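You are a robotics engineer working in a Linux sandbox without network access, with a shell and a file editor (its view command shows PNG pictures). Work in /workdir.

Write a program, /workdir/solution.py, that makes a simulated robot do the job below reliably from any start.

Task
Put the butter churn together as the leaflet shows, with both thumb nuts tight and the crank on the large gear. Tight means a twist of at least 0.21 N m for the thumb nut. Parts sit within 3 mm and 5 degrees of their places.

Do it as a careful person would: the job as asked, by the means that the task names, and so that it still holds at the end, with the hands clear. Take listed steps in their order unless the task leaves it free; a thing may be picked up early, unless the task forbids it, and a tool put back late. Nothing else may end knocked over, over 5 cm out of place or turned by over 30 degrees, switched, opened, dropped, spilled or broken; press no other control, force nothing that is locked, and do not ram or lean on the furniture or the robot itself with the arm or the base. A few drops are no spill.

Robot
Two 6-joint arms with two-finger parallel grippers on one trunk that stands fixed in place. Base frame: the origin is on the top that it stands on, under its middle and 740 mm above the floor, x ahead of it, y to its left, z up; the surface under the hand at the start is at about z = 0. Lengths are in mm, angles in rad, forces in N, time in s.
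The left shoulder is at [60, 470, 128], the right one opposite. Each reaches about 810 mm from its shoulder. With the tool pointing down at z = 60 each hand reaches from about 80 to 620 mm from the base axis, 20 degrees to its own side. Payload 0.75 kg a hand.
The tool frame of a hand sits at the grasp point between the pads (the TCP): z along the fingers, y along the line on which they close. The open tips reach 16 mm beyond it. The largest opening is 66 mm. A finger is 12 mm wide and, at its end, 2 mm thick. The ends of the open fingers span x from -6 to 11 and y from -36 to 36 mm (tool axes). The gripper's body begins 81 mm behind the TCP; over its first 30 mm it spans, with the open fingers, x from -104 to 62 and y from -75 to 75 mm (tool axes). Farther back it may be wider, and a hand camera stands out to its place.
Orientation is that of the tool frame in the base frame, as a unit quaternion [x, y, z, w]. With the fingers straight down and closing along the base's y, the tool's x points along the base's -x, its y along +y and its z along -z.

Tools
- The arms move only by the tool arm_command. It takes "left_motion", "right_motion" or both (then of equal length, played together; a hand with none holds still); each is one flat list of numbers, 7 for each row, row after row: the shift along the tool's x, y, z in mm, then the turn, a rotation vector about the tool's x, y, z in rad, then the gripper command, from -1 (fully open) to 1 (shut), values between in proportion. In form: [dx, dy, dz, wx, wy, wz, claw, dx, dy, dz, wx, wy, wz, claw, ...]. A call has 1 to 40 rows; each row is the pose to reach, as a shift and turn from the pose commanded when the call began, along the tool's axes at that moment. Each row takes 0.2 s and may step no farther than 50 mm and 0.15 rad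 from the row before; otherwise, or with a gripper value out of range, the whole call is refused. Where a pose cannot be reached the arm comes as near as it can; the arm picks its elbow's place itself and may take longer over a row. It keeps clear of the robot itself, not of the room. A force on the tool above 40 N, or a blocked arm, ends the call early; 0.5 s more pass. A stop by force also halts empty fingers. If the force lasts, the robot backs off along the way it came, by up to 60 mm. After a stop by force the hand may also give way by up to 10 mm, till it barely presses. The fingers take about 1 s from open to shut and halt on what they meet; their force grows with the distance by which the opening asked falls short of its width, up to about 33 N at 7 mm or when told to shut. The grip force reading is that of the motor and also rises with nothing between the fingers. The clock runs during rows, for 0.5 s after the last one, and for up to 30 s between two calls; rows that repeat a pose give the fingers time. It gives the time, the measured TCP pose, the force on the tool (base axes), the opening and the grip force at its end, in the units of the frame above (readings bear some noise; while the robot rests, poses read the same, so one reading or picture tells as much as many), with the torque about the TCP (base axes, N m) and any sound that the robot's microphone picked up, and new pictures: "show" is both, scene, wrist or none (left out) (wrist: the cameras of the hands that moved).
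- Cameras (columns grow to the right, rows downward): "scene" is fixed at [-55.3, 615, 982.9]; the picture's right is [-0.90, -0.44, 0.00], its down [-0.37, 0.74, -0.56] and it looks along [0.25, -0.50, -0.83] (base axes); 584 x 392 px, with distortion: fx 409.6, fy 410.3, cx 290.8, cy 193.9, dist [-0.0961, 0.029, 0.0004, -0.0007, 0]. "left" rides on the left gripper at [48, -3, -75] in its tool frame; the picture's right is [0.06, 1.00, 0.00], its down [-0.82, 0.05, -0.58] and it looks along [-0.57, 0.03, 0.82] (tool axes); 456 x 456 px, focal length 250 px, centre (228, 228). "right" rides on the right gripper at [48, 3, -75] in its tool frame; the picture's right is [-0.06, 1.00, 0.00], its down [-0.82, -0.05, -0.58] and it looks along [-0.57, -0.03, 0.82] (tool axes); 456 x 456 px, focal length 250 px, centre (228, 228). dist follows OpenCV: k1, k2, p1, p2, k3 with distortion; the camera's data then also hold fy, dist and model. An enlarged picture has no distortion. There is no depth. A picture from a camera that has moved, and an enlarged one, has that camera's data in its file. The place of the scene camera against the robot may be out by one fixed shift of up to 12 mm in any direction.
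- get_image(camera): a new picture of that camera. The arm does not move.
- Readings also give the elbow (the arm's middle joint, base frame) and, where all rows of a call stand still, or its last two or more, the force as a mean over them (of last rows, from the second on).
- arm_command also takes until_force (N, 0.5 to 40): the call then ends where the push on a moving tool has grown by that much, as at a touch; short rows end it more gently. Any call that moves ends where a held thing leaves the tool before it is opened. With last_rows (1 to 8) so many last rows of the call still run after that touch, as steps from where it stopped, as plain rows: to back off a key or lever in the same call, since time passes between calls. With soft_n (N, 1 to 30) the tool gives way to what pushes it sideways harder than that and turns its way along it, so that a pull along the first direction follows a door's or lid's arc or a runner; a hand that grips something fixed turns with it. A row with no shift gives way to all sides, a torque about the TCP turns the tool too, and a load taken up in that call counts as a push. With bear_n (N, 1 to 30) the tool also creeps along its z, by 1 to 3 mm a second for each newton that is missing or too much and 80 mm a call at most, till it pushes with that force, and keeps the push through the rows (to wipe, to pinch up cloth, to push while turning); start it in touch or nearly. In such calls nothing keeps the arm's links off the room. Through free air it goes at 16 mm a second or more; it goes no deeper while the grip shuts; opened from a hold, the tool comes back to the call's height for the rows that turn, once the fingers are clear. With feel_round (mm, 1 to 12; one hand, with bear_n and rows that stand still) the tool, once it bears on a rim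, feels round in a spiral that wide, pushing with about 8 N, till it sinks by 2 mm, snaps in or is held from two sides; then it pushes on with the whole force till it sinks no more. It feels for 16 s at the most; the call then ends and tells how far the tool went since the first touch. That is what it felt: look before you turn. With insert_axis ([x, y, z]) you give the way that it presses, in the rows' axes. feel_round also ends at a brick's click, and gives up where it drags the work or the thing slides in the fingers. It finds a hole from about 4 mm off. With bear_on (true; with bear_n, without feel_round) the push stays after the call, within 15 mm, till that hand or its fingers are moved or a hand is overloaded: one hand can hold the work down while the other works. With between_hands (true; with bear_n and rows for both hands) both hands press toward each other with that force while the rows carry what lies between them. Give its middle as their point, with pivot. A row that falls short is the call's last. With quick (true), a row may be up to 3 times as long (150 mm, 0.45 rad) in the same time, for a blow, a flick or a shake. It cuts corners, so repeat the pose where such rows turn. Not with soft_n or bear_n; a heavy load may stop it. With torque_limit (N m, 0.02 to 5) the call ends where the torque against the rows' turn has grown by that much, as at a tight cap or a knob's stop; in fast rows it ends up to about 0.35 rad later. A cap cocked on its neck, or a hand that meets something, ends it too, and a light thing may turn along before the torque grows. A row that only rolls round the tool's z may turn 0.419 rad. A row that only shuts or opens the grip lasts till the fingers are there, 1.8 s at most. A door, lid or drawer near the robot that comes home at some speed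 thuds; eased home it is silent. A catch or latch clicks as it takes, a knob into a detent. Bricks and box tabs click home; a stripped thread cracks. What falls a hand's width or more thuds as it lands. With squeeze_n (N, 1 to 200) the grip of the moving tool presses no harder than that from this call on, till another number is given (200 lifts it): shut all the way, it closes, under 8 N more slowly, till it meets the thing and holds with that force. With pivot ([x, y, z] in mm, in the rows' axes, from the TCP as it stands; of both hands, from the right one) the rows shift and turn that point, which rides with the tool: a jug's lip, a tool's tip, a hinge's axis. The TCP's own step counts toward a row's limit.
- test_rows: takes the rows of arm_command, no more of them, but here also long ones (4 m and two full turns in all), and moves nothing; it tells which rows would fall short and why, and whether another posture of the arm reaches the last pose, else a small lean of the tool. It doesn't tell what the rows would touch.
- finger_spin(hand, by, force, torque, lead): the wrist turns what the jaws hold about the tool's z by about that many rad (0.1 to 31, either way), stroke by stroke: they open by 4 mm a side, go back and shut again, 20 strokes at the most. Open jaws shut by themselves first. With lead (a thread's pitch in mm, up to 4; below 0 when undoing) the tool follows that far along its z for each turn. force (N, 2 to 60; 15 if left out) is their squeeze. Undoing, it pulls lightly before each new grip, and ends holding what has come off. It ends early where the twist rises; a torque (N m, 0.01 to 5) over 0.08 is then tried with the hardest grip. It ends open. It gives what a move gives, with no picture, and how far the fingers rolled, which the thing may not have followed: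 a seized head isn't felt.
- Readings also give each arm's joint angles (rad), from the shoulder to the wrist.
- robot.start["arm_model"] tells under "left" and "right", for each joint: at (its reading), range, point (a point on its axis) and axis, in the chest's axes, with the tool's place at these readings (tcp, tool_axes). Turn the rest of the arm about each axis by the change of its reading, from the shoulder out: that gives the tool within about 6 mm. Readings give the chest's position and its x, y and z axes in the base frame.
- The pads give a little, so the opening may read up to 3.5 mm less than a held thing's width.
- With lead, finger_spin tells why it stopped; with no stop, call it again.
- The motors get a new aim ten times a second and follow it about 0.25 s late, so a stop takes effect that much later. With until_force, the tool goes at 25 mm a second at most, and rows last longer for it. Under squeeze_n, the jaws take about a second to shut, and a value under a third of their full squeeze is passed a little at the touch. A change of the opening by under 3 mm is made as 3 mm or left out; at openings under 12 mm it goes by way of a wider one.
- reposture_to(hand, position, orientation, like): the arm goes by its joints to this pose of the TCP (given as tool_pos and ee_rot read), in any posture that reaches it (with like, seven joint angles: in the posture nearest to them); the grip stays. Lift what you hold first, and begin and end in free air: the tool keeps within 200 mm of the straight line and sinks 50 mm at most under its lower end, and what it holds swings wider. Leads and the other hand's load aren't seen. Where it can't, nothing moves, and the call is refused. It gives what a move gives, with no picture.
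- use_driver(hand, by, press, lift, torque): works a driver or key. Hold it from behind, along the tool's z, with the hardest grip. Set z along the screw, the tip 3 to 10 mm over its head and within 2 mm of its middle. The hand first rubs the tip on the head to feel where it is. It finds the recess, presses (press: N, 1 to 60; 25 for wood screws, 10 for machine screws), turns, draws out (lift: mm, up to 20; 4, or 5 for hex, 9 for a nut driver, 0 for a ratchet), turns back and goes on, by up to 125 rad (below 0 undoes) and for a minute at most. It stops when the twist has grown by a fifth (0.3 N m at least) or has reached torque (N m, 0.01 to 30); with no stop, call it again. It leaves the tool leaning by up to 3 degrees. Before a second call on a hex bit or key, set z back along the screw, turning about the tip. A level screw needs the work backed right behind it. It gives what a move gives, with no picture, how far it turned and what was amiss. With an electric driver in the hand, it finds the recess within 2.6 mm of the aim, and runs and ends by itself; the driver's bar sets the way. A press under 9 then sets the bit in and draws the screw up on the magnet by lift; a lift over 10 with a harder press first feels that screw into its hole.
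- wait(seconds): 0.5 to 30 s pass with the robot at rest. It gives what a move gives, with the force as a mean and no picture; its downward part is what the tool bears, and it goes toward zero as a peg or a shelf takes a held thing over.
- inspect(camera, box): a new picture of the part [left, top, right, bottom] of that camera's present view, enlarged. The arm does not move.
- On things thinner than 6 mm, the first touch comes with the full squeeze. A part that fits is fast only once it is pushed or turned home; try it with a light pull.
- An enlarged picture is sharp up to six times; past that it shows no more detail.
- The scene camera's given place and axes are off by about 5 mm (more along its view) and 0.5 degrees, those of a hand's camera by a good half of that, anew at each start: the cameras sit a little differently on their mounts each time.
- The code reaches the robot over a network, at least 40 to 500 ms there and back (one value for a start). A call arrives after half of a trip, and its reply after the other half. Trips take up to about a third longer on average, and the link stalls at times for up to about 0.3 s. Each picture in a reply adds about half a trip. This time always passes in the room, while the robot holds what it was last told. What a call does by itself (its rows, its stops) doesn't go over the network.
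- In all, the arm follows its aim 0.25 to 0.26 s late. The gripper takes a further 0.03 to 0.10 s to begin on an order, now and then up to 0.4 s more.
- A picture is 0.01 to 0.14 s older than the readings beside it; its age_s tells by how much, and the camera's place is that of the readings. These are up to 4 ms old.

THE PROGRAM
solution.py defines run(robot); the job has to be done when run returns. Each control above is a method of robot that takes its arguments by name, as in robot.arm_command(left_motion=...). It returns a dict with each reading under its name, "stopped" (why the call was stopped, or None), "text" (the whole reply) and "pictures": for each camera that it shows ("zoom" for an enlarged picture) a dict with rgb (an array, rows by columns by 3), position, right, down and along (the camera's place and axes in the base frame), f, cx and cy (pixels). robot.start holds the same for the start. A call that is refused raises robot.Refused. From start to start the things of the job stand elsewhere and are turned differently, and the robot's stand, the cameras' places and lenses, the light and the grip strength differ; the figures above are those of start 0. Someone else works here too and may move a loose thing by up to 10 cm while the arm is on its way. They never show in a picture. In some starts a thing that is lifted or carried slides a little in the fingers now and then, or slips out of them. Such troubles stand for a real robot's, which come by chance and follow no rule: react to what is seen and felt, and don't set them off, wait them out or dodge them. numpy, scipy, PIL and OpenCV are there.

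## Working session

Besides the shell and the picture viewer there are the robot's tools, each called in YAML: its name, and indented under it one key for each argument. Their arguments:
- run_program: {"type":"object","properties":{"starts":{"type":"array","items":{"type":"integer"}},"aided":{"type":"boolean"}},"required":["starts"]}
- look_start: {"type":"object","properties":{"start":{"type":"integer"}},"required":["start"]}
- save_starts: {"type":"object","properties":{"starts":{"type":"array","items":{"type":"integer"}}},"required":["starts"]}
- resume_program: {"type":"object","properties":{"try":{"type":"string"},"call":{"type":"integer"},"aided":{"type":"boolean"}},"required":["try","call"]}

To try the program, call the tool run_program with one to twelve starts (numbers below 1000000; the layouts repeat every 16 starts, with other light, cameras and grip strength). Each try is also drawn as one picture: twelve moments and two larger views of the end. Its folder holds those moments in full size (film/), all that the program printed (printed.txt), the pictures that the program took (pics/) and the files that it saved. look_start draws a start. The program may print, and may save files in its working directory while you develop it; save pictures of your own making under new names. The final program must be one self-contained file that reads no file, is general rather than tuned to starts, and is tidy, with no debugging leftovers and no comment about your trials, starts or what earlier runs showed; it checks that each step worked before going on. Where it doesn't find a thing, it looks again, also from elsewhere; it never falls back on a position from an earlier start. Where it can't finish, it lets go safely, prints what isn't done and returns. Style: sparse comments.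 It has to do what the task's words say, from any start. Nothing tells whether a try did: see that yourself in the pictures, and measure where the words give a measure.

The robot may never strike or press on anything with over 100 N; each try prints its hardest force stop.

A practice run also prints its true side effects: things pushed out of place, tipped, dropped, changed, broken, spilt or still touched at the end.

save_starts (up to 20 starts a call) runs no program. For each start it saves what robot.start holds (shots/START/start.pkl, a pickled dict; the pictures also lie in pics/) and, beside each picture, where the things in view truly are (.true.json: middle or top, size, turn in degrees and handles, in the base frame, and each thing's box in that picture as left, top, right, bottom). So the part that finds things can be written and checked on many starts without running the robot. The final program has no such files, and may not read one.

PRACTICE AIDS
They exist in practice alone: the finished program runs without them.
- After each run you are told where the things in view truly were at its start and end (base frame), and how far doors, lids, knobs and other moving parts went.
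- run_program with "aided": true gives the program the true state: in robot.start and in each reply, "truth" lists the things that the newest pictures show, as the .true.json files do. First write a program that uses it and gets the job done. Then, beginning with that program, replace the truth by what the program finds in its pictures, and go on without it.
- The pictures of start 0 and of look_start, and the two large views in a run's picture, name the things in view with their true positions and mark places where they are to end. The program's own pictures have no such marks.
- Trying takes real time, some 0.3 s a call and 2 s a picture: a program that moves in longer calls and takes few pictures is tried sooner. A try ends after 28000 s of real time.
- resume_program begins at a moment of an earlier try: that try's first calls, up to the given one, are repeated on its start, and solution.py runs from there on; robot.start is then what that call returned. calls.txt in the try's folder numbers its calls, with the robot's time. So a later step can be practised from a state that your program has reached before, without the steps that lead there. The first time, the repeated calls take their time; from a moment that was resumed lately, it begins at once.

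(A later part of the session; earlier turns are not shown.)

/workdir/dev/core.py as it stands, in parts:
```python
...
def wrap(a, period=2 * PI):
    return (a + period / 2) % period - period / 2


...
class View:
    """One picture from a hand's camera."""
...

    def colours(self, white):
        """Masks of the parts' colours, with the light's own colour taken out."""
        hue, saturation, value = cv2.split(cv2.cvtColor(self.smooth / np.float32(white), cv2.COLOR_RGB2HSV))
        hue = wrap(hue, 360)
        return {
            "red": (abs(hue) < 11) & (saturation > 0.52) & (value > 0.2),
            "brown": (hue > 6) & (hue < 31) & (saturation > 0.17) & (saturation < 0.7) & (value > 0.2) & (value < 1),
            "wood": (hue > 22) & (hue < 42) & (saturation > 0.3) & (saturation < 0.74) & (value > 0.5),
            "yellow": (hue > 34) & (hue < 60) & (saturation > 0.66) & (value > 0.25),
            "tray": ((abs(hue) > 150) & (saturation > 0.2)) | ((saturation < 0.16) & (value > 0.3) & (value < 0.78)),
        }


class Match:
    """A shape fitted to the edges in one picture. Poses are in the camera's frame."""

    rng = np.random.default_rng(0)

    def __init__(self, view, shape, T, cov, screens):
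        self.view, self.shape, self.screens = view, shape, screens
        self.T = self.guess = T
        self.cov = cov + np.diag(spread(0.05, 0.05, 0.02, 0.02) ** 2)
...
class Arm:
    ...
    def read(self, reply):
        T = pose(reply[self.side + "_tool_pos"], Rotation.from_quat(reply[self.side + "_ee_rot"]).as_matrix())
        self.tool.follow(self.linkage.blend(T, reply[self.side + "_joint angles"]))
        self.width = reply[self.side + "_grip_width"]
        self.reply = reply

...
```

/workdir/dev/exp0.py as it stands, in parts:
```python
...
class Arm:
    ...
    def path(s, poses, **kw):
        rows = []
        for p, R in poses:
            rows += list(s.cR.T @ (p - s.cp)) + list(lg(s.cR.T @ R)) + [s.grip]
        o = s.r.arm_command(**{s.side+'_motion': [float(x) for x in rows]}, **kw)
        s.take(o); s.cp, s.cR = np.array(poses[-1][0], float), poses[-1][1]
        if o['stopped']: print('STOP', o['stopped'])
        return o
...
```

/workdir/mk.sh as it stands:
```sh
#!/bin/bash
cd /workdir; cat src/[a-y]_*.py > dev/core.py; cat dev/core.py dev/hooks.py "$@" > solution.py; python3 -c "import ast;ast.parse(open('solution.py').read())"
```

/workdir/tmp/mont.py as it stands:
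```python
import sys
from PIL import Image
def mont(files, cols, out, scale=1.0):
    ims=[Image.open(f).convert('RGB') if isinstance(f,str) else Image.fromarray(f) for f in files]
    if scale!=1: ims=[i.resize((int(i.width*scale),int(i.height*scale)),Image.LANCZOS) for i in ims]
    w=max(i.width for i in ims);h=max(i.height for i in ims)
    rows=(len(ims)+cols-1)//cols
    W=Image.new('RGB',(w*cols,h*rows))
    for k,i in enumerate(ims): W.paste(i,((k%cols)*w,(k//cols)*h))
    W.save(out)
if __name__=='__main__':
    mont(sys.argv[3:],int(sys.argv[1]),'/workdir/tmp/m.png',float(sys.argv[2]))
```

run_program:
  starts: [1,2,3,4,5,6,7,8,9,10,11,12]
  aided: true

```text
start 1: the program ran to its end; ended at 41 s after 23 calls; force stops 0; side effects: none; picture: runs/020_start1/film.png
truly, at the start (base frame, mm): churn stand middle [262.0, 250.0, 82.0], turned 104.0 degrees; churn jar middle [347.0, 545.0, 64.0], turned 178.0 degrees; churn dasher middle [221.0, 639.0, 77.0], turned -75.0 degrees; churn lid middle [382.0, -124.0, 22.0], turned -91.0 degrees; small gear middle [290.0, -108.0, 14.0], turned -91.0 degrees; large gear middle [274.0, -30.0, 22.0], turned 89.0 degrees; churn crank middle [124.0, -154.0, 22.0], turned 165.0 degrees; thumb nut middle [247.0, 501.0, 12.0], turned -59.0 degrees; thumb nut middle [294.0, -188.0, 12.0], turned 89.0 degrees; napkin middle [276.0, -384.0, 18.0], its own corners [[254.0, -385.0, 1.0], [208.0, -457.0, 1.0], [303.0, -386.0, 1.0], [311.0, -260.0, 3.0]], 23% lying open; churn leaflet middle [563.0, 230.0, 133.0], turned -90.0 degrees; grey prep tray middle [320.0, -123.0, 6.0], turned -91.0 degrees; teal prep tray middle [290.0, 595.0, 6.0], turned -75.0 degrees
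truly, at the end (base frame, mm): churn stand middle [262.0, 250.0, 82.0], turned 104.0 degrees; churn jar middle [347.0, 545.0, 64.0], turned 178.0 degrees; churn dasher middle [221.0, 639.0, 77.0], turned -75.0 degrees; churn lid middle [382.0, -124.0, 22.0], turned -91.0 degrees; small gear middle [290.0, -108.0, 14.0], turned -91.0 degrees; large gear middle [274.0, -30.0, 22.0], turned 89.0 degrees; churn crank middle [124.0, -154.0, 22.0], turned 165.0 degrees; thumb nut middle [247.0, 501.0, 12.0], turned -59.0 degrees; thumb nut middle [294.0, -188.0, 12.0], turned 89.0 degrees; teal prep tray middle [290.0, 595.0, 6.0], turned -75.0 degrees; napkin middle [276.0, -384.0, 18.0], its own corners [[254.0, -385.0, 1.0], [208.0, -457.0, 1.0], [303.0, -386.0, 1.0], [311.0, -260.0, 3.0]], 23% lying open; grey prep tray middle [320.0, -123.0, 6.0], turned -91.0 degrees
at (236.3 480.3 332.0 | 8.8 0.0 yaw -0.4) (175.5 474.6 398.1 | 39.6 2.3 yaw 92.6)
at (280.6 243.9 338.3 | 4.9 -8.8 yaw -61.7) (245.3 295.4 403.0 | 21.8 -34.3 yaw 31.5)
at (278.0 -146.4 334.8 | 4.8 8.6 yaw 62.2) (247.9 -194.8 401.5 | 21.9 34.0 yaw 148.5)
at (243.1 -375.2 332.3 | 8.2 4.8 yaw 29.8) (193.2 -402.1 399.3 | 35.7 18.5 yaw 118.3)
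at (123.0 -344.8 332.4 | 2.4 9.0 yaw 75.5) (106.4 -398.6 399.7 | 12.4 38.0 yaw 162.9)

start 2: the program ran to its end; ended at 38 s after 23 calls; force stops 0; side effects: none; picture: runs/020_start2/film.png
truly, at the start (base frame, mm): churn stand middle [319.0, 0.0, 82.0], turned 30.0 degrees; churn jar middle [382.0, 262.0, 64.0], turned -106.0 degrees; churn dasher middle [296.0, 413.0, 77.0], turned 55.0 degrees; churn lid middle [430.0, -290.0, 22.0], turned -90.0 degrees; small gear middle [338.0, -275.0, 14.0], turned -90.0 degrees; large gear middle [283.0, -201.0, 22.0], turned -26.0 degrees; churn crank middle [164.0, -254.0, 22.0], turned 84.0 degrees; thumb nut middle [470.0, 382.0, 12.0], turned 5.0 degrees; thumb nut middle [335.0, -397.0, 12.0], turned 103.0 degrees; grey prep tray middle [368.0, -290.0, 6.0], turned -90.0 degrees; teal prep tray middle [344.0, 330.0, 6.0], turned -106.0 degrees
truly, at the end (base frame, mm): churn stand middle [319.0, 0.0, 82.0], turned 30.0 degrees; churn jar middle [382.0, 262.0, 64.0], turned -106.0 degrees; churn dasher middle [296.0, 413.0, 77.0], turned 55.0 degrees; churn lid middle [430.0, -290.0, 22.0], turned -90.0 degrees; small gear middle [338.0, -275.0, 14.0], turned -90.0 degrees; large gear middle [283.0, -201.0, 22.0], turned -26.0 degrees; churn crank middle [164.0, -254.0, 22.0], turned 84.0 degrees; thumb nut middle [470.0, 382.0, 12.0], turned 5.0 degrees; thumb nut middle [335.0, -397.0, 12.0], turned 103.0 degrees; teal prep tray middle [344.0, 330.0, 6.0], turned -106.0 degrees; grey prep tray middle [368.0, -290.0, 6.0], turned -90.0 degrees; napkin middle [326.0, -584.0, 18.0], its own corners [[304.0, -585.0, 1.0], [259.0, -657.0, 1.0], [353.0, -586.0, 1.0], [361.0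, -460.0, 3.0]], 23% lying open
at (236.4 475.2 332.6 | 8.8 0.1 yaw 1.6) (177.8 474.0 398.8 | 39.5 2.2 yaw 92.7)
at (275.8 244.0 338.6 | 5.1 -8.7 yaw -59.0) (244.7 295.4 403.5 | 22.2 -33.9 yaw 32.6)
at (276.4 -147.3 339.6 | 5.0 8.6 yaw 59.8) (243.7 -195.1 401.9 | 22.3 34.0 yaw 147.4)
at (243.2 -377.4 335.2 | 8.0 4.3 yaw 26.7) (191.7 -401.6 398.4 | 35.9 17.8 yaw 116.6)
at (123.4 -345.2 336.8 | 2.2 9.0 yaw 77.1) (104.6 -399.1 399.8 | 12.5 38.1 yaw 162.8)

start 3: the program ran to its end; ended at 46 s after 23 calls; force stops 0; side effects: none; picture: runs/020_start3/film.png
truly, at the start (base frame, mm): churn stand middle [299.0, 58.0, 82.0], turned 95.0 degrees; churn jar middle [305.0, 278.0, 64.0], turned -149.0 degrees; churn dasher middle [236.0, 405.0, 77.0], turned -86.0 degrees; churn lid middle [380.0, -290.0, 22.0], turned -90.0 degrees; small gear middle [288.0, -300.0, 14.0], turned -13.0 degrees; large gear middle [248.0, -215.0, 22.0], turned -90.0 degrees; churn crank middle [134.0, -249.0, 22.0], turned 136.0 degrees; thumb nut middle [379.0, 412.0, 12.0], turned -132.0 degrees; thumb nut middle [293.0, -355.0, 12.0], turned 90.0 degrees; churn leaflet middle [559.0, 22.0, 133.0], turned -90.0 degrees; grey prep tray middle [318.0, -290.0, 6.0], turned -90.0 degrees; teal prep tray middle [295.0, 348.0, 6.0], turned -86.0 degrees; napkin middle [276.0, -584.0, 18.0], its own corners [[254.0, -585.0, 1.0], [209.0, -657.0, 1.0], [303.0, -586.0, 1.0], [311.0, -460.0, 3.0]], 23% lying open
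truly, at the end (base frame, mm): churn stand middle [299.0, 58.0, 82.0], turned 95.0 degrees; churn jar middle [305.0, 278.0, 64.0], turned -149.0 degrees; churn dasher middle [236.0, 405.0, 77.0], turned -86.0 degrees; churn lid middle [380.0, -290.0, 22.0], turned -90.0 degrees; small gear middle [288.0, -300.0, 14.0], turned -13.0 degrees; large gear middle [248.0, -215.0, 22.0], turned -90.0 degrees; churn crank middle [134.0, -249.0, 22.0], turned 136.0 degrees; thumb nut middle [379.0, 412.0, 12.0], turned -132.0 degrees; thumb nut middle [293.0, -355.0, 12.0], turned 90.0 degrees; teal prep tray middle [295.0, 348.0, 6.0], turned -86.0 degrees; grey prep tray middle [318.0, -290.0, 6.0], turned -90.0 degrees; napkin middle [276.0, -584.0, 18.0], its own corners [[254.0, -585.0, 1.0], [209.0, -657.0, 1.0], [303.0, -586.0, 1.0], [311.0, -460.0, 3.0]], 23% lying open
at (235.2 477.1 333.5 | 8.8 -0.0 yaw -0.7) (177.2 474.2 398.1 | 39.6 2.2 yaw 92.5)
at (276.7 244.6 340.7 | 5.3 -8.9 yaw -58.2) (244.3 295.1 403.5 | 22.3 -34.2 yaw 32.6)
at (279.9 -145.2 336.8 | 5.1 8.5 yaw 58.0) (249.1 -195.2 401.5 | 22.0 34.0 yaw 147.9)
at (245.5 -376.6 333.9 | 8.0 4.7 yaw 30.6) (194.7 -404.5 399.3 | 35.5 18.5 yaw 118.6)
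at (123.5 -341.8 333.9 | 2.0 8.7 yaw 78.5) (107.8 -397.2 399.6 | 11.7 38.0 yaw 164.2)

start 4: the program ran to its end; ended at 44 s after 23 calls; force stops 0; side effects: none; picture: runs/020_start4/film.png
truly, at the start (base frame, mm): churn stand middle [348.0, -51.0, 82.0], turned 172.0 degrees; churn jar middle [389.0, 273.0, 64.0], turned -77.0 degrees; churn dasher middle [302.0, 406.0, 77.0], turned -164.0 degrees; churn lid middle [428.0, -329.0, 22.0], turned -92.0 degrees; small gear middle [336.0, -310.0, 14.0], turned -92.0 degrees; large gear middle [299.0, -249.0, 22.0], turned -92.0 degrees; churn crank middle [152.0, -343.0, 22.0], turned 56.0 degrees; thumb nut middle [404.0, 409.0, 12.0], turned 8.0 degrees; thumb nut middle [329.0, -371.0, 12.0], turned -169.0 degrees; teal prep tray middle [371.0, 342.0, 6.0], turned -85.0 degrees; grey prep tray middle [366.0, -327.0, 6.0], turned -92.0 degrees; napkin middle [326.0, -634.0, 18.0], its own corners [[304.0, -635.0, 1.0], [258.0, -707.0, 1.0], [353.0, -636.0, 1.0], [361.0, -510.0, 3.0]], 23% lying open
truly, at the end (base frame, mm): churn stand middle [348.0, -51.0, 82.0], turned 172.0 degrees; churn jar middle [389.0, 273.0, 64.0], turned -77.0 degrees; churn dasher middle [302.0, 406.0, 77.0], turned -164.0 degrees; churn lid middle [428.0, -329.0, 22.0], turned -92.0 degrees; small gear middle [336.0, -310.0, 14.0], turned -92.0 degrees; large gear middle [299.0, -249.0, 22.0], turned -92.0 degrees; churn crank middle [152.0, -343.0, 22.0], turned 56.0 degrees; thumb nut middle [404.0, 409.0, 12.0], turned 8.0 degrees; thumb nut middle [329.0, -371.0, 12.0], turned -169.0 degrees; teal prep tray middle [371.0, 342.0, 6.0], turned -85.0 degrees; grey prep tray middle [366.0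, -327.0, 6.0], turned -92.0 degrees
at (233.3 479.3 333.1 | 8.7 -0.2 yaw -2.9) (175.8 475.0 397.7 | 39.6 2.2 yaw 92.1)
at (277.5 246.1 339.1 | 5.1 -8.7 yaw -58.6) (244.4 295.1 402.3 | 22.1 -34.1 yaw 32.4)
at (279.8 -145.0 339.0 | 5.2 8.9 yaw 59.8) (246.1 -195.8 402.5 | 22.2 34.3 yaw 147.8)
at (245.8 -374.8 333.2 | 7.8 5.0 yaw 35.0) (192.6 -402.1 397.9 | 35.4 18.7 yaw 119.0)
at (125.0 -342.2 333.8 | 2.2 8.8 yaw 77.5) (106.3 -398.8 398.6 | 12.1 38.1 yaw 163.3)

start 5: the program ran to its end; ended at 36 s after 23 calls; force stops 0; side effects: none; picture: runs/020_start5/film.png
truly, at the start (base frame, mm): churn stand middle [311.0, -128.0, 82.0], turned -25.0 degrees; churn jar middle [449.0, 234.0, 64.0], turned -87.0 degrees; churn dasher middle [361.0, 367.0, 77.0], turned 127.0 degrees; churn lid middle [435.0, -382.0, 22.0], turned -91.0 degrees; small gear middle [343.0, -364.0, 14.0], turned -91.0 degrees; large gear middle [305.0, -304.0, 22.0], turned -91.0 degrees; thumb nut middle [359.0, 260.0, 12.0], turned 61.0 degrees; thumb nut middle [346.0, -445.0, 12.0], turned 89.0 degrees; teal prep tray middle [392.0, 287.0, 6.0], turned -87.0 degrees; grey prep tray middle [373.0, -380.0, 6.0], turned -91.0 degrees; napkin middle [326.0, -684.0, 18.0], its own corners [[304.0, -685.0, 1.0], [258.0, -757.0, 1.0], [353.0, -686.0, 1.0], [361.0, -560.0, 3.0]], 23% lying open
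truly, at the end (base frame, mm): churn stand middle [311.0, -128.0, 82.0], turned -25.0 degrees; churn jar middle [449.0, 234.0, 64.0], turned -87.0 degrees; churn dasher middle [361.0, 367.0, 77.0], turned 127.0 degrees; churn lid middle [435.0, -382.0, 22.0], turned -91.0 degrees; small gear middle [343.0, -364.0, 14.0], turned -91.0 degrees; large gear middle [305.0, -304.0, 22.0], turned -91.0 degrees; churn crank middle [153.0, -357.0, 22.0], turned -81.0 degrees; thumb nut middle [359.0, 260.0, 12.0], turned 61.0 degrees; thumb nut middle [346.0, -445.0, 12.0], turned 89.0 degrees; teal prep tray middle [392.0, 287.0, 6.0], turned -87.0 degrees; grey prep tray middle [373.0, -380.0, 6.0], turned -91.0 degrees
at (230.6 476.2 329.7 | 8.7 0.1 yaw 1.2) (175.0 472.6 397.2 | 39.7 1.9 yaw 92.7)
at (274.6 247.9 337.5 | 5.3 -9.0 yaw -59.2) (242.4 295.8 403.3 | 22.3 -34.4 yaw 32.7)
at (278.7 -144.0 330.3 | 5.2 8.4 yaw 56.4) (247.0 -193.6 399.5 | 22.1 33.9 yaw 147.3)
at (245.7 -377.3 328.9 | 7.9 4.8 yaw 33.3) (194.4 -404.5 398.7 | 35.6 18.3 yaw 118.5)
at (123.2 -342.8 330.0 | 2.3 8.7 yaw 75.7) (106.0 -397.9 400.1 | 12.3 37.9 yaw 163.0)

start 6: the program ran to its end; ended at 45 s after 23 calls; force stops 0; side effects: none; picture: runs/020_start6/film.png
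truly, at the start (base frame, mm): churn stand middle [283.0, 36.0, 82.0], turned 136.0 degrees; churn jar middle [356.0, 330.0, 64.0], turned -96.0 degrees; churn dasher middle [236.0, 457.0, 77.0], turned -8.0 degrees; churn lid middle [380.0, -256.0, 22.0], turned -88.0 degrees; small gear middle [292.0, -260.0, 14.0], turned 13.0 degrees; large gear middle [261.0, -171.0, 22.0], turned -115.0 degrees; churn crank middle [235.0, -312.0, 26.0], turned -88.0 degrees; thumb nut middle [403.0, 439.0, 12.0], turned 169.0 degrees; thumb nut middle [282.0, -338.0, 12.0], turned -179.0 degrees; churn leaflet middle [563.0, 30.0, 133.0], turned -90.0 degrees; napkin middle [276.0, -584.0, 18.0], its own corners [[254.0, -585.0, 1.0], [208.0, -657.0, 1.0], [303.0, -586.0, 1.0], [311.0, -460.0, 3.0]], 23% lying open; grey prep tray middle [318.0, -259.0, 6.0], turned -88.0 degrees; teal prep tray middle [307.0, 390.0, 6.0], turned -96.0 degrees
truly, at the end (base frame, mm): churn stand middle [283.0, 36.0, 82.0], turned 136.0 degrees; churn jar middle [356.0, 330.0, 64.0], turned -96.0 degrees; churn dasher middle [236.0, 457.0, 77.0], turned -8.0 degrees; churn lid middle [380.0, -256.0, 22.0], turned -88.0 degrees; small gear middle [292.0, -260.0, 14.0], turned 13.0 degrees; large gear middle [261.0, -171.0, 22.0], turned -115.0 degrees; churn crank middle [235.0, -312.0, 26.0], turned -88.0 degrees; thumb nut middle [403.0, 439.0, 12.0], turned 169.0 degrees; thumb nut middle [282.0, -338.0, 12.0], turned -179.0 degrees; teal prep tray middle [307.0, 390.0, 6.0], turned -96.0 degrees; grey prep tray middle [318.0, -259.0, 6.0], turned -88.0 degrees; napkin middle [276.0, -584.0, 18.0], its own corners [[254.0, -585.0, 1.0], [208.0, -657.0, 1.0], [303.0, -586.0, 1.0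], [311.0, -460.0, 3.0]], 23% lying open
at (235.5 470.2 332.1 | 8.9 -0.0 yaw -0.3) (176.5 472.1 398.7 | 39.6 2.3 yaw 92.7)
at (274.4 242.5 338.1 | 5.4 -8.5 yaw -55.6) (245.2 295.4 403.5 | 22.6 -33.6 yaw 33.8)
at (278.1 -150.6 338.5 | 5.5 8.7 yaw 55.3) (246.0 -196.1 402.8 | 22.4 34.1 yaw 147.1)
at (242.7 -379.8 333.2 | 8.3 4.9 yaw 31.2) (193.2 -403.4 398.2 | 35.9 18.5 yaw 118.4)
at (124.0 -347.2 334.6 | 2.2 9.4 yaw 78.6) (106.0 -399.0 399.6 | 12.1 38.5 yaw 164.0)

start 7: the program ran to its end; ended at 46 s after 23 calls; force stops 0; side effects: none; picture: runs/020_start7/film.png
truly, at the start (base frame, mm): churn stand middle [293.0, 128.0, 82.0], turned 177.0 degrees; churn jar middle [239.0, 362.0, 64.0], turned 170.0 degrees; churn dasher middle [370.0, 382.0, 77.0], turned -45.0 degrees; churn lid middle [382.0, -249.0, 22.0], turned -92.0 degrees; small gear middle [290.0, -231.0, 14.0], turned -92.0 degrees; large gear middle [285.0, -158.0, 22.0], turned 174.0 degrees; churn crank middle [218.0, -200.0, 26.0], turned -104.0 degrees; thumb nut middle [292.0, -311.0, 12.0], turned 88.0 degrees; churn leaflet middle [563.0, 80.0, 133.0], turned -90.0 degrees; grey prep tray middle [320.0, -247.0, 6.0], turned -92.0 degrees; teal prep tray middle [310.0, 423.0, 6.0], turned -97.0 degrees
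truly, at the end (base frame, mm): churn stand middle [293.0, 128.0, 82.0], turned 177.0 degrees; churn jar middle [239.0, 362.0, 64.0], turned 170.0 degrees; churn dasher middle [370.0, 382.0, 77.0], turned -45.0 degrees; churn lid middle [382.0, -249.0, 22.0], turned -92.0 degrees; small gear middle [290.0, -231.0, 14.0], turned -92.0 degrees; large gear middle [285.0, -158.0, 22.0], turned 174.0 degrees; churn crank middle [218.0, -200.0, 26.0], turned -104.0 degrees; thumb nut middle [292.0, -311.0, 12.0], turned 88.0 degrees; teal prep tray middle [310.0, 423.0, 6.0], turned -97.0 degrees; grey prep tray middle [320.0, -247.0, 6.0], turned -92.0 degrees; napkin middle [276.0, -534.0, 18.0], its own corners [[254.0, -535.0, 1.0], [209.0, -607.0, 1.0], [303.0, -536.0, 1.0], [311.0, -410.0, 3.0]], 23% lying open
at (226.8 476.9 333.0 | 8.9 -0.0 yaw -0.6) (174.4 473.9 397.1 | 39.9 2.1 yaw 92.3)
at (273.9 253.5 340.2 | 5.5 -8.8 yaw -56.0) (243.9 298.7 402.8 | 22.6 -34.3 yaw 33.1)
at (278.8 -141.9 335.4 | 5.0 8.8 yaw 61.0) (246.1 -194.2 401.7 | 21.9 34.3 yaw 148.3)
at (245.4 -374.3 331.9 | 7.9 4.8 yaw 31.7) (192.0 -402.9 399.2 | 35.5 18.5 yaw 118.4)
at (123.1 -340.1 333.1 | 2.2 9.3 yaw 78.2) (105.4 -398.4 400.1 | 12.1 38.4 yaw 163.6)

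start 8: the program ran to its end; ended at 40 s after 23 calls; force stops 0; side effects: none; picture: runs/020_start8/film.png
truly, at the start (base frame, mm): churn stand middle [408.0, -63.0, 82.0], turned -76.0 degrees; churn jar middle [406.0, 306.0, 64.0], turned -65.0 degrees; churn dasher middle [249.0, 379.0, 77.0], turned -85.0 degrees; churn lid middle [430.0, -340.0, 22.0], turned -90.0 degrees; small gear middle [334.0, -398.0, 14.0], turned 14.0 degrees; large gear middle [298.0, -265.0, 22.0], turned -90.0 degrees; churn crank middle [277.0, -402.0, 26.0], turned 81.0 degrees; thumb nut middle [307.0, 277.0, 12.0], turned 42.0 degrees; thumb nut middle [343.0, -448.0, 12.0], turned 106.0 degrees; teal prep tray middle [333.0, 333.0, 6.0], turned -65.0 degrees; grey prep tray middle [368.0, -340.0, 6.0], turned -90.0 degrees; napkin middle [326.0, -634.0, 18.0], its own corners [[304.0, -635.0, 1.0], [259.0, -707.0, 1.0], [353.0, -636.0, 1.0], [361.0, -510.0, 3.0]], 23% lying open
truly, at the end (base frame, mm): churn stand middle [408.0, -63.0, 82.0], turned -76.0 degrees; churn jar middle [406.0, 306.0, 64.0], turned -65.0 degrees; churn dasher middle [249.0, 379.0, 77.0], turned -85.0 degrees; churn lid middle [430.0, -340.0, 22.0], turned -90.0 degrees; small gear middle [334.0, -398.0, 14.0], turned 14.0 degrees; large gear middle [298.0, -265.0, 22.0], turned -90.0 degrees; churn crank middle [277.0, -402.0, 26.0], turned 81.0 degrees; thumb nut middle [307.0, 277.0, 12.0], turned 42.0 degrees; thumb nut middle [343.0, -448.0, 12.0], turned 106.0 degrees; teal prep tray middle [333.0, 333.0, 6.0], turned -65.0 degrees; grey prep tray middle [368.0, -340.0, 6.0], turned -90.0 degrees
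at (233.6 475.7 327.9 | 8.8 0.0 yaw 0.2) (176.6 472.5 398.1 | 39.7 2.2 yaw 92.7)
at (275.4 246.3 333.8 | 5.2 -8.8 yaw -58.8) (243.3 295.6 402.5 | 22.3 -34.2 yaw 32.7)
at (276.7 -143.2 332.1 | 5.2 8.7 yaw 57.9) (243.8 -194.0 401.2 | 22.3 34.1 yaw 147.1)
at (245.8 -375.3 328.2 | 7.9 4.6 yaw 31.0) (193.0 -402.2 398.4 | 35.7 17.9 yaw 117.3)
at (122.9 -340.6 329.8 | 2.4 9.0 yaw 75.2) (104.2 -397.1 399.7 | 12.8 38.0 yaw 162.0)

start 9: the program ran to its end; ended at 45 s after 23 calls; force stops 0; side effects: none; picture: runs/020_start9/film.png
truly, at the start (base frame, mm): churn stand middle [358.0, 29.0, 82.0], turned 40.0 degrees; churn jar middle [427.0, 288.0, 64.0], turned -91.0 degrees; churn dasher middle [407.0, 419.0, 77.0], turned -148.0 degrees; churn lid middle [430.0, -340.0, 22.0], turned -90.0 degrees; small gear middle [338.0, -325.0, 14.0], turned -90.0 degrees; large gear middle [278.0, -257.0, 22.0], turned 103.0 degrees; churn crank middle [196.0, -346.0, 22.0], turned -73.0 degrees; thumb nut middle [342.0, 319.0, 12.0], turned -111.0 degrees; thumb nut middle [338.0, -390.0, 12.0], turned -174.0 degrees; grey prep tray middle [368.0, -340.0, 6.0], turned -90.0 degrees; churn leaflet middle [613.0, -20.0, 133.0], turned -90.0 degrees; teal prep tray middle [373.0, 344.0, 6.0], turned -91.0 degrees; napkin middle [326.0, -634.0, 18.0], its own corners [[304.0, -635.0, 1.0], [259.0, -707.0, 1.0], [353.0, -636.0, 1.0], [361.0, -510.0, 3.0]], 23% lying open
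truly, at the end (base frame, mm): churn stand middle [358.0, 29.0, 82.0], turned 40.0 degrees; churn jar middle [427.0, 288.0, 64.0], turned -91.0 degrees; churn dasher middle [407.0, 419.0, 77.0], turned -148.0 degrees; churn lid middle [430.0, -340.0, 22.0], turned -90.0 degrees; small gear middle [338.0, -325.0, 14.0], turned -90.0 degrees; large gear middle [278.0, -257.0, 22.0], turned 103.0 degrees; churn crank middle [196.0, -346.0, 22.0], turned -73.0 degrees; thumb nut middle [342.0, 319.0, 12.0], turned -111.0 degrees; thumb nut middle [338.0, -390.0, 12.0], turned -174.0 degrees; teal prep tray middle [373.0, 344.0, 6.0], turned -91.0 degrees; grey prep tray middle [368.0, -340.0, 6.0], turned -90.0 degrees
at (228.6 477.6 343.0 | 9.1 -0.1 yaw -1.6) (176.8 474.0 398.7 | 39.8 2.3 yaw 92.4)
at (272.8 251.2 348.6 | 5.0 -8.8 yaw -60.4) (243.5 295.2 403.4 | 22.1 -34.0 yaw 32.2)
at (282.2 -141.5 335.5 | 5.2 8.3 yaw 55.7) (246.7 -194.1 401.3 | 22.3 33.7 yaw 146.7)
at (249.3 -374.2 332.8 | 8.0 4.8 yaw 32.4) (193.2 -402.5 399.1 | 35.6 18.3 yaw 118.2)
at (125.3 -338.0 333.1 | 2.0 9.0 yaw 80.3) (105.9 -397.7 399.5 | 12.0 38.1 yaw 163.8)

start 10: the program ran to its end; ended at 37 s after 23 calls; force stops 0; side effects: none; picture: runs/020_start10/film.png
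truly, at the start (base frame, mm): churn stand middle [416.0, -23.0, 82.0], turned 97.0 degrees; churn jar middle [423.0, 295.0, 64.0], turned -90.0 degrees; churn dasher middle [292.0, 358.0, 77.0], turned -19.0 degrees; churn lid middle [432.0, -292.0, 22.0], turned -89.0 degrees; small gear middle [339.0, -278.0, 14.0], turned -89.0 degrees; large gear middle [298.0, -219.0, 22.0], turned -89.0 degrees; churn crank middle [185.0, -251.0, 22.0], turned 100.0 degrees; thumb nut middle [473.0, 403.0, 12.0], turned 160.0 degrees; thumb nut middle [345.0, -358.0, 12.0], turned 91.0 degrees; grey prep tray middle [370.0, -293.0, 6.0], turned -89.0 degrees; teal prep tray middle [368.0, 350.0, 6.0], turned -90.0 degrees; napkin middle [326.0, -584.0, 18.0], its own corners [[304.0, -585.0, 1.0], [259.0, -657.0, 1.0], [353.0, -586.0, 1.0], [361.0, -460.0, 3.0]], 23% lying open
truly, at the end (base frame, mm): churn stand middle [416.0, -23.0, 82.0], turned 97.0 degrees; churn jar middle [423.0, 295.0, 64.0], turned -90.0 degrees; churn dasher middle [292.0, 358.0, 77.0], turned -19.0 degrees; churn lid middle [432.0, -292.0, 22.0], turned -89.0 degrees; small gear middle [339.0, -278.0, 14.0], turned -89.0 degrees; large gear middle [298.0, -219.0, 22.0], turned -89.0 degrees; churn crank middle [185.0, -251.0, 22.0], turned 100.0 degrees; thumb nut middle [473.0, 403.0, 12.0], turned 160.0 degrees; thumb nut middle [345.0, -358.0, 12.0], turned 91.0 degrees; teal prep tray middle [368.0, 350.0, 6.0], turned -90.0 degrees; grey prep tray middle [370.0, -293.0, 6.0], turned -89.0 degrees; napkin middle [326.0, -584.0, 18.0], its own corners [[304.0, -585.0, 1.0], [259.0, -657.0, 1.0], [353.0, -586.0, 1.0], [361.0, -460.0, 3.0]], 23% lying open
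at (235.2 476.5 327.7 | 9.1 0.0 yaw 0.2) (175.6 474.0 398.7 | 39.9 2.0 yaw 92.3)
at (277.5 245.0 331.9 | 4.9 -8.4 yaw -59.2) (245.0 295.9 402.3 | 22.1 -33.9 yaw 32.5)
at (278.9 -144.5 337.7 | 5.2 8.7 yaw 58.4) (246.7 -193.7 400.6 | 22.2 34.1 yaw 147.5)
at (244.4 -377.2 335.6 | 7.9 4.8 yaw 32.7) (193.0 -403.6 399.4 | 35.6 18.3 yaw 118.3)
at (123.1 -341.8 335.8 | 2.1 8.9 yaw 78.1) (105.5 -396.8 399.6 | 12.2 38.1 yaw 163.4)

start 11: the program ran to its end; ended at 43 s after 23 calls; force stops 0; side effects: none; picture: runs/020_start11/film.png
truly, at the start (base frame, mm): churn stand middle [415.0, -13.0, 82.0], turned 87.0 degrees; churn jar middle [407.0, 275.0, 64.0], turned -77.0 degrees; churn dasher middle [256.0, 375.0, 77.0], turned -179.0 degrees; churn lid middle [432.0, -349.0, 22.0], turned -92.0 degrees; small gear middle [337.0, -344.0, 14.0], turned 125.0 degrees; large gear middle [302.0, -270.0, 22.0], turned -92.0 degrees; churn crank middle [106.0, -318.0, 22.0], turned 127.0 degrees; thumb nut middle [393.0, 357.0, 12.0], turned -145.0 degrees; thumb nut middle [343.0, -412.0, 12.0], turned 88.0 degrees; grey prep tray middle [370.0, -347.0, 6.0], turned -92.0 degrees; teal prep tray middle [341.0, 316.0, 6.0], turned -77.0 degrees; napkin middle [326.0, -634.0, 18.0], its own corners [[304.0, -635.0, 1.0], [258.0, -707.0, 1.0], [353.0, -636.0, 1.0], [361.0, -510.0, 3.0]], 23% lying open; churn leaflet middle [614.0, 29.0, 133.0], turned -89.0 degrees
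truly, at the end (base frame, mm): churn stand middle [415.0, -13.0, 82.0], turned 87.0 degrees; churn jar middle [407.0, 275.0, 64.0], turned -77.0 degrees; churn dasher middle [256.0, 375.0, 77.0], turned -179.0 degrees; churn lid middle [432.0, -349.0, 22.0], turned -92.0 degrees; small gear middle [337.0, -344.0, 14.0], turned 125.0 degrees; large gear middle [302.0, -270.0, 22.0], turned -92.0 degrees; churn crank middle [106.0, -318.0, 22.0], turned 127.0 degrees; thumb nut middle [393.0, 357.0, 12.0], turned -145.0 degrees; thumb nut middle [343.0, -412.0, 12.0], turned 88.0 degrees; teal prep tray middle [341.0, 316.0, 6.0], turned -77.0 degrees; grey prep tray middle [370.0, -347.0, 6.0], turned -92.0 degrees
at (232.8 475.0 331.7 | 8.9 0.0 yaw 0.1) (175.3 472.7 398.5 | 39.8 2.3 yaw 92.9)
at (273.7 245.1 336.7 | 5.0 -8.7 yaw -59.9) (242.4 294.9 402.4 | 22.2 -34.1 yaw 32.7)
at (276.8 -145.7 340.3 | 5.1 8.7 yaw 59.6) (243.9 -194.0 401.6 | 22.6 33.9 yaw 146.7)
at (242.0 -375.8 337.2 | 7.9 4.9 yaw 33.8) (190.4 -401.3 399.3 | 35.8 18.1 yaw 117.6)
at (121.1 -343.0 336.9 | 2.0 8.7 yaw 79.2) (102.9 -397.2 399.4 | 12.4 37.8 yaw 162.6)

start 12: the program ran to its end; ended at 48 s after 23 calls; force stops 0; side effects: none; picture: runs/020_start12/film.png
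truly, at the start (base frame, mm): churn stand middle [344.0, 41.0, 82.0], turned -53.0 degrees; churn jar middle [426.0, 279.0, 64.0], turned -86.0 degrees; churn dasher middle [295.0, 329.0, 77.0], turned -30.0 degrees; churn lid middle [427.0, -305.0, 22.0], turned -94.0 degrees; small gear middle [337.0, -313.0, 14.0], turned -92.0 degrees; large gear middle [303.0, -239.0, 22.0], turned -124.0 degrees; churn crank middle [195.0, -327.0, 22.0], turned -25.0 degrees; thumb nut middle [336.0, -363.0, 12.0], turned 86.0 degrees; grey prep tray middle [366.0, -300.0, 6.0], turned -94.0 degrees; churn leaflet middle [613.0, 30.0, 133.0], turned -90.0 degrees; teal prep tray middle [367.0, 329.0, 6.0], turned -86.0 degrees; napkin middle [326.0, -584.0, 18.0], its own corners [[304.0, -585.0, 1.0], [258.0, -657.0, 1.0], [353.0, -586.0, 1.0], [361.0, -460.0, 3.0]], 23% lying open
truly, at the end (base frame, mm): churn stand middle [344.0, 41.0, 82.0], turned -53.0 degrees; churn jar middle [426.0, 279.0, 64.0], turned -86.0 degrees; churn dasher middle [295.0, 329.0, 77.0], turned -30.0 degrees; churn lid middle [427.0, -305.0, 22.0], turned -94.0 degrees; small gear middle [337.0, -313.0, 14.0], turned -92.0 degrees; large gear middle [303.0, -239.0, 22.0], turned -124.0 degrees; churn crank middle [195.0, -327.0, 22.0], turned -25.0 degrees; thumb nut middle [448.0, 399.0, 12.0], turned 116.0 degrees; thumb nut middle [336.0, -363.0, 12.0], turned 86.0 degrees; teal prep tray middle [367.0, 329.0, 6.0], turned -86.0 degrees; grey prep tray middle [366.0, -300.0, 6.0], turned -94.0 degrees
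at (236.4 479.8 329.1 | 8.3 -0.0 yaw -0.5) (176.9 474.9 397.9 | 39.3 2.2 yaw 92.5)
at (278.8 244.8 335.9 | 4.9 -8.6 yaw -60.9) (244.0 295.6 403.0 | 22.1 -34.0 yaw 32.1)
at (278.1 -143.6 335.4 | 4.9 8.6 yaw 60.2) (243.3 -195.0 401.1 | 22.4 34.0 yaw 147.2)
at (245.9 -375.2 332.3 | 7.7 5.0 yaw 36.3) (191.1 -402.6 398.8 | 35.7 18.4 yaw 118.5)
at (124.0 -340.6 333.3 | 2.3 9.2 yaw 76.7) (104.1 -399.0 399.5 | 12.5 38.4 yaw 162.6)
```

```bash
cd /workdir && python3 tmp/mont.py 5 0.75 $(for s in 1 3 5 7 8 12; do ls runs/020_start$s/pics/*.png | tail -5; done)
```

```text
(no output)
```

View /workdir/tmp/m.png

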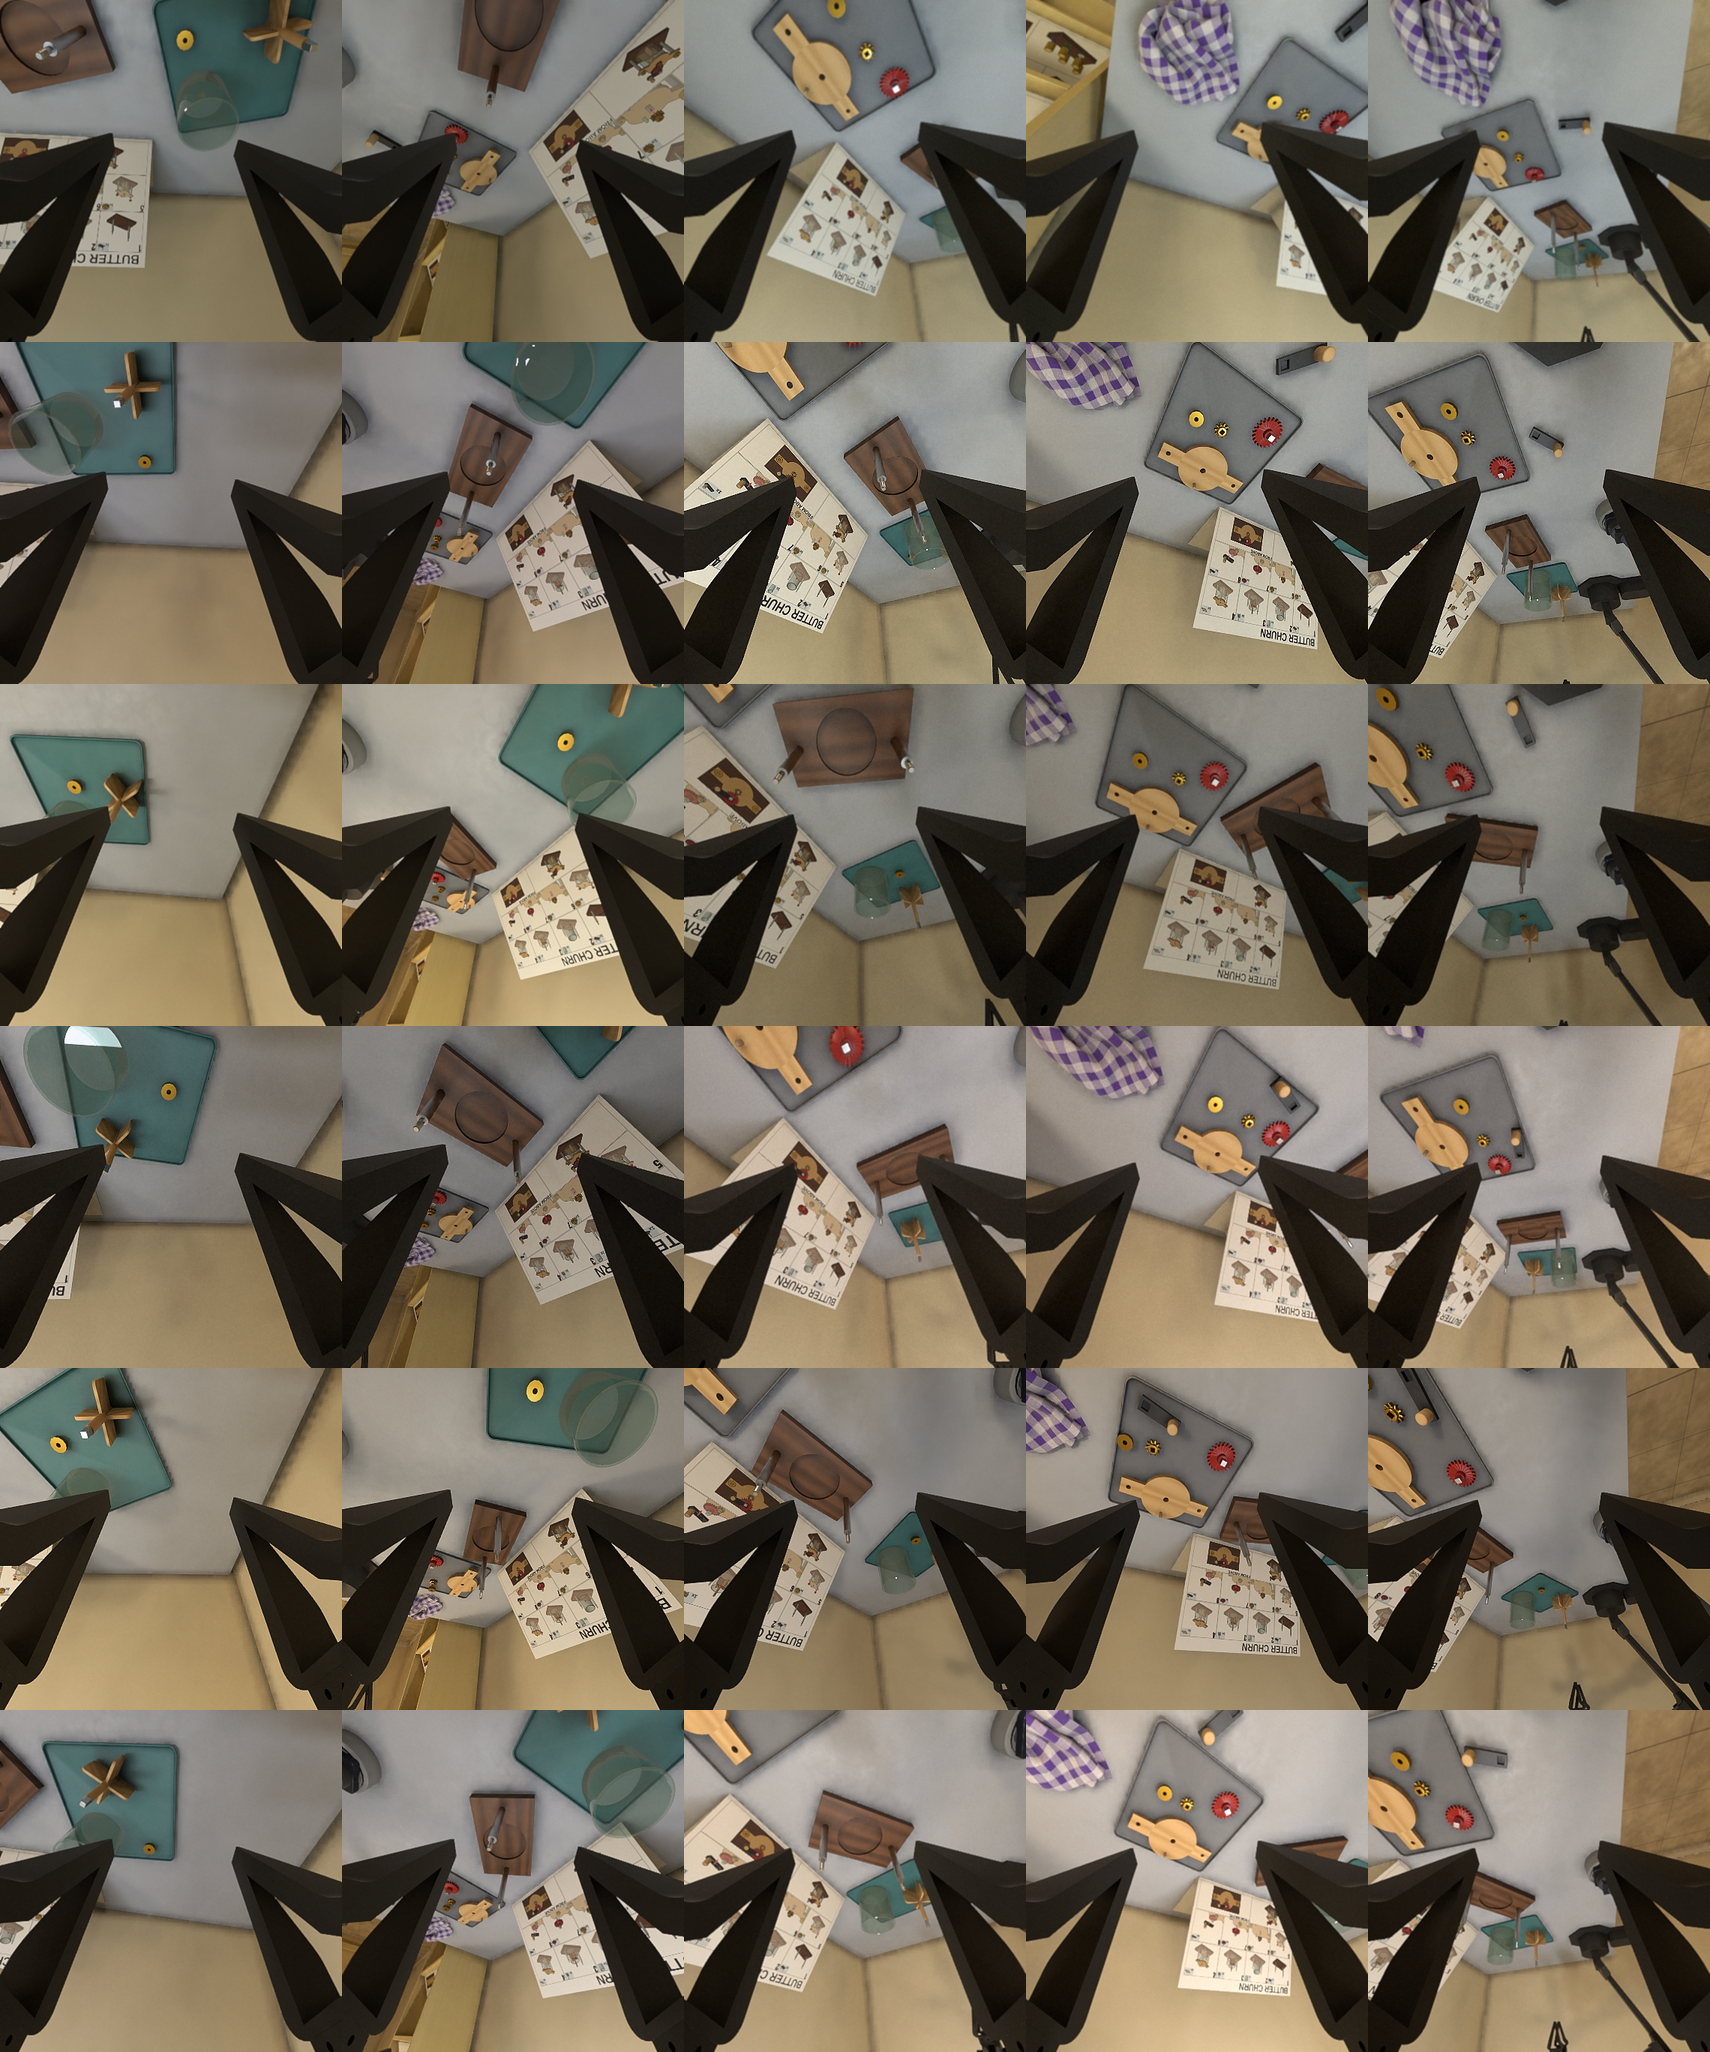

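```bash
cd /workdir && python3 - <<'EOF'
import re
p='src/c_vision.py'; s=open(p).read()
a=s.index('    def colours(self, white):'); b=s.index('class Match:')
s=s[:a]+'''    def colours(self):
        """Masks of the parts' colours, with the table taken as white."""
        pixels = self.smooth[::4, ::4].reshape(-1, 3)
        bright = pixels.max(1)
        pale = np.ptp(pixels, axis=1) < 0.2 * bright
        pale &= bright > np.percentile(bright, 45)
        white = np.median(pixels[pale], axis=0) if pale.sum() > 50 else np.full(3, 150.0)
        hue, saturation, value = cv2.split(cv2.cvtColor(self.smooth / np.float32(white), cv2.COLOR_RGB2HSV))
        hue = wrap(hue, 360)
        return {
            "red": (abs(hue) < 13) & (saturation > 0.55) & (value > 0.2),
            "brown": (hue > 4) & (hue < 33) & (saturation > 0.17) & (saturation < 0.7) & (value > 0.2) & (value < 1.05),
            "wood": (hue > 22) & (hue < 44) & (saturation > 0.3) & (saturation < 0.8) & (value > 0.4),
            "yellow": (hue > 32) & (hue < 60) & (saturation > 0.6) & (value > 0.25),
            "tray": ((abs(hue) > 150) & (saturation > 0.2)) | ((saturation < 0.16) & (value > 0.35) & (value < 0.85)),
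            None: value > 0.3,
        }


'''+s[b:]
open(p,'w').write(s)
EOF
./mk.sh; cat > tmp/col.py <<'EOF'
import sys, pickle, glob
sys.path.insert(0,'dev')
from core import *
rows=[]
for s in (1,2,4,6,9,11):
    st,out=pickle.load(open(f'runs/020_start{s}/survey.pkl','rb'))
    row=[]
    for o in (out[0],out[2],out[3]):
        v=View(o['pic']); m=v.colours(); im=np.zeros_like(v.rgb)
        im[m['tray']]=(0,90,120); im[m['brown']]=(110,50,20); im[m['wood']]=(230,190,140); im[m['wood']&m['brown']]=(160,120,200); im[m['red']]=(255,0,0); im[m['yellow']]=(255,255,0); im[m['yellow']&m['wood']]=(0,255,0)
        row+= [v.rgb[:240],im[:240]]
    rows.append(np.hstack(row))
cv2.imwrite('tmp/m.png',cv2.resize(np.vstack(rows)[...,::-1],None,fx=.65,fy=.65,interpolation=cv2.INTER_AREA))
EOF
python3 tmp/col.py
```

```text
(no output)
```

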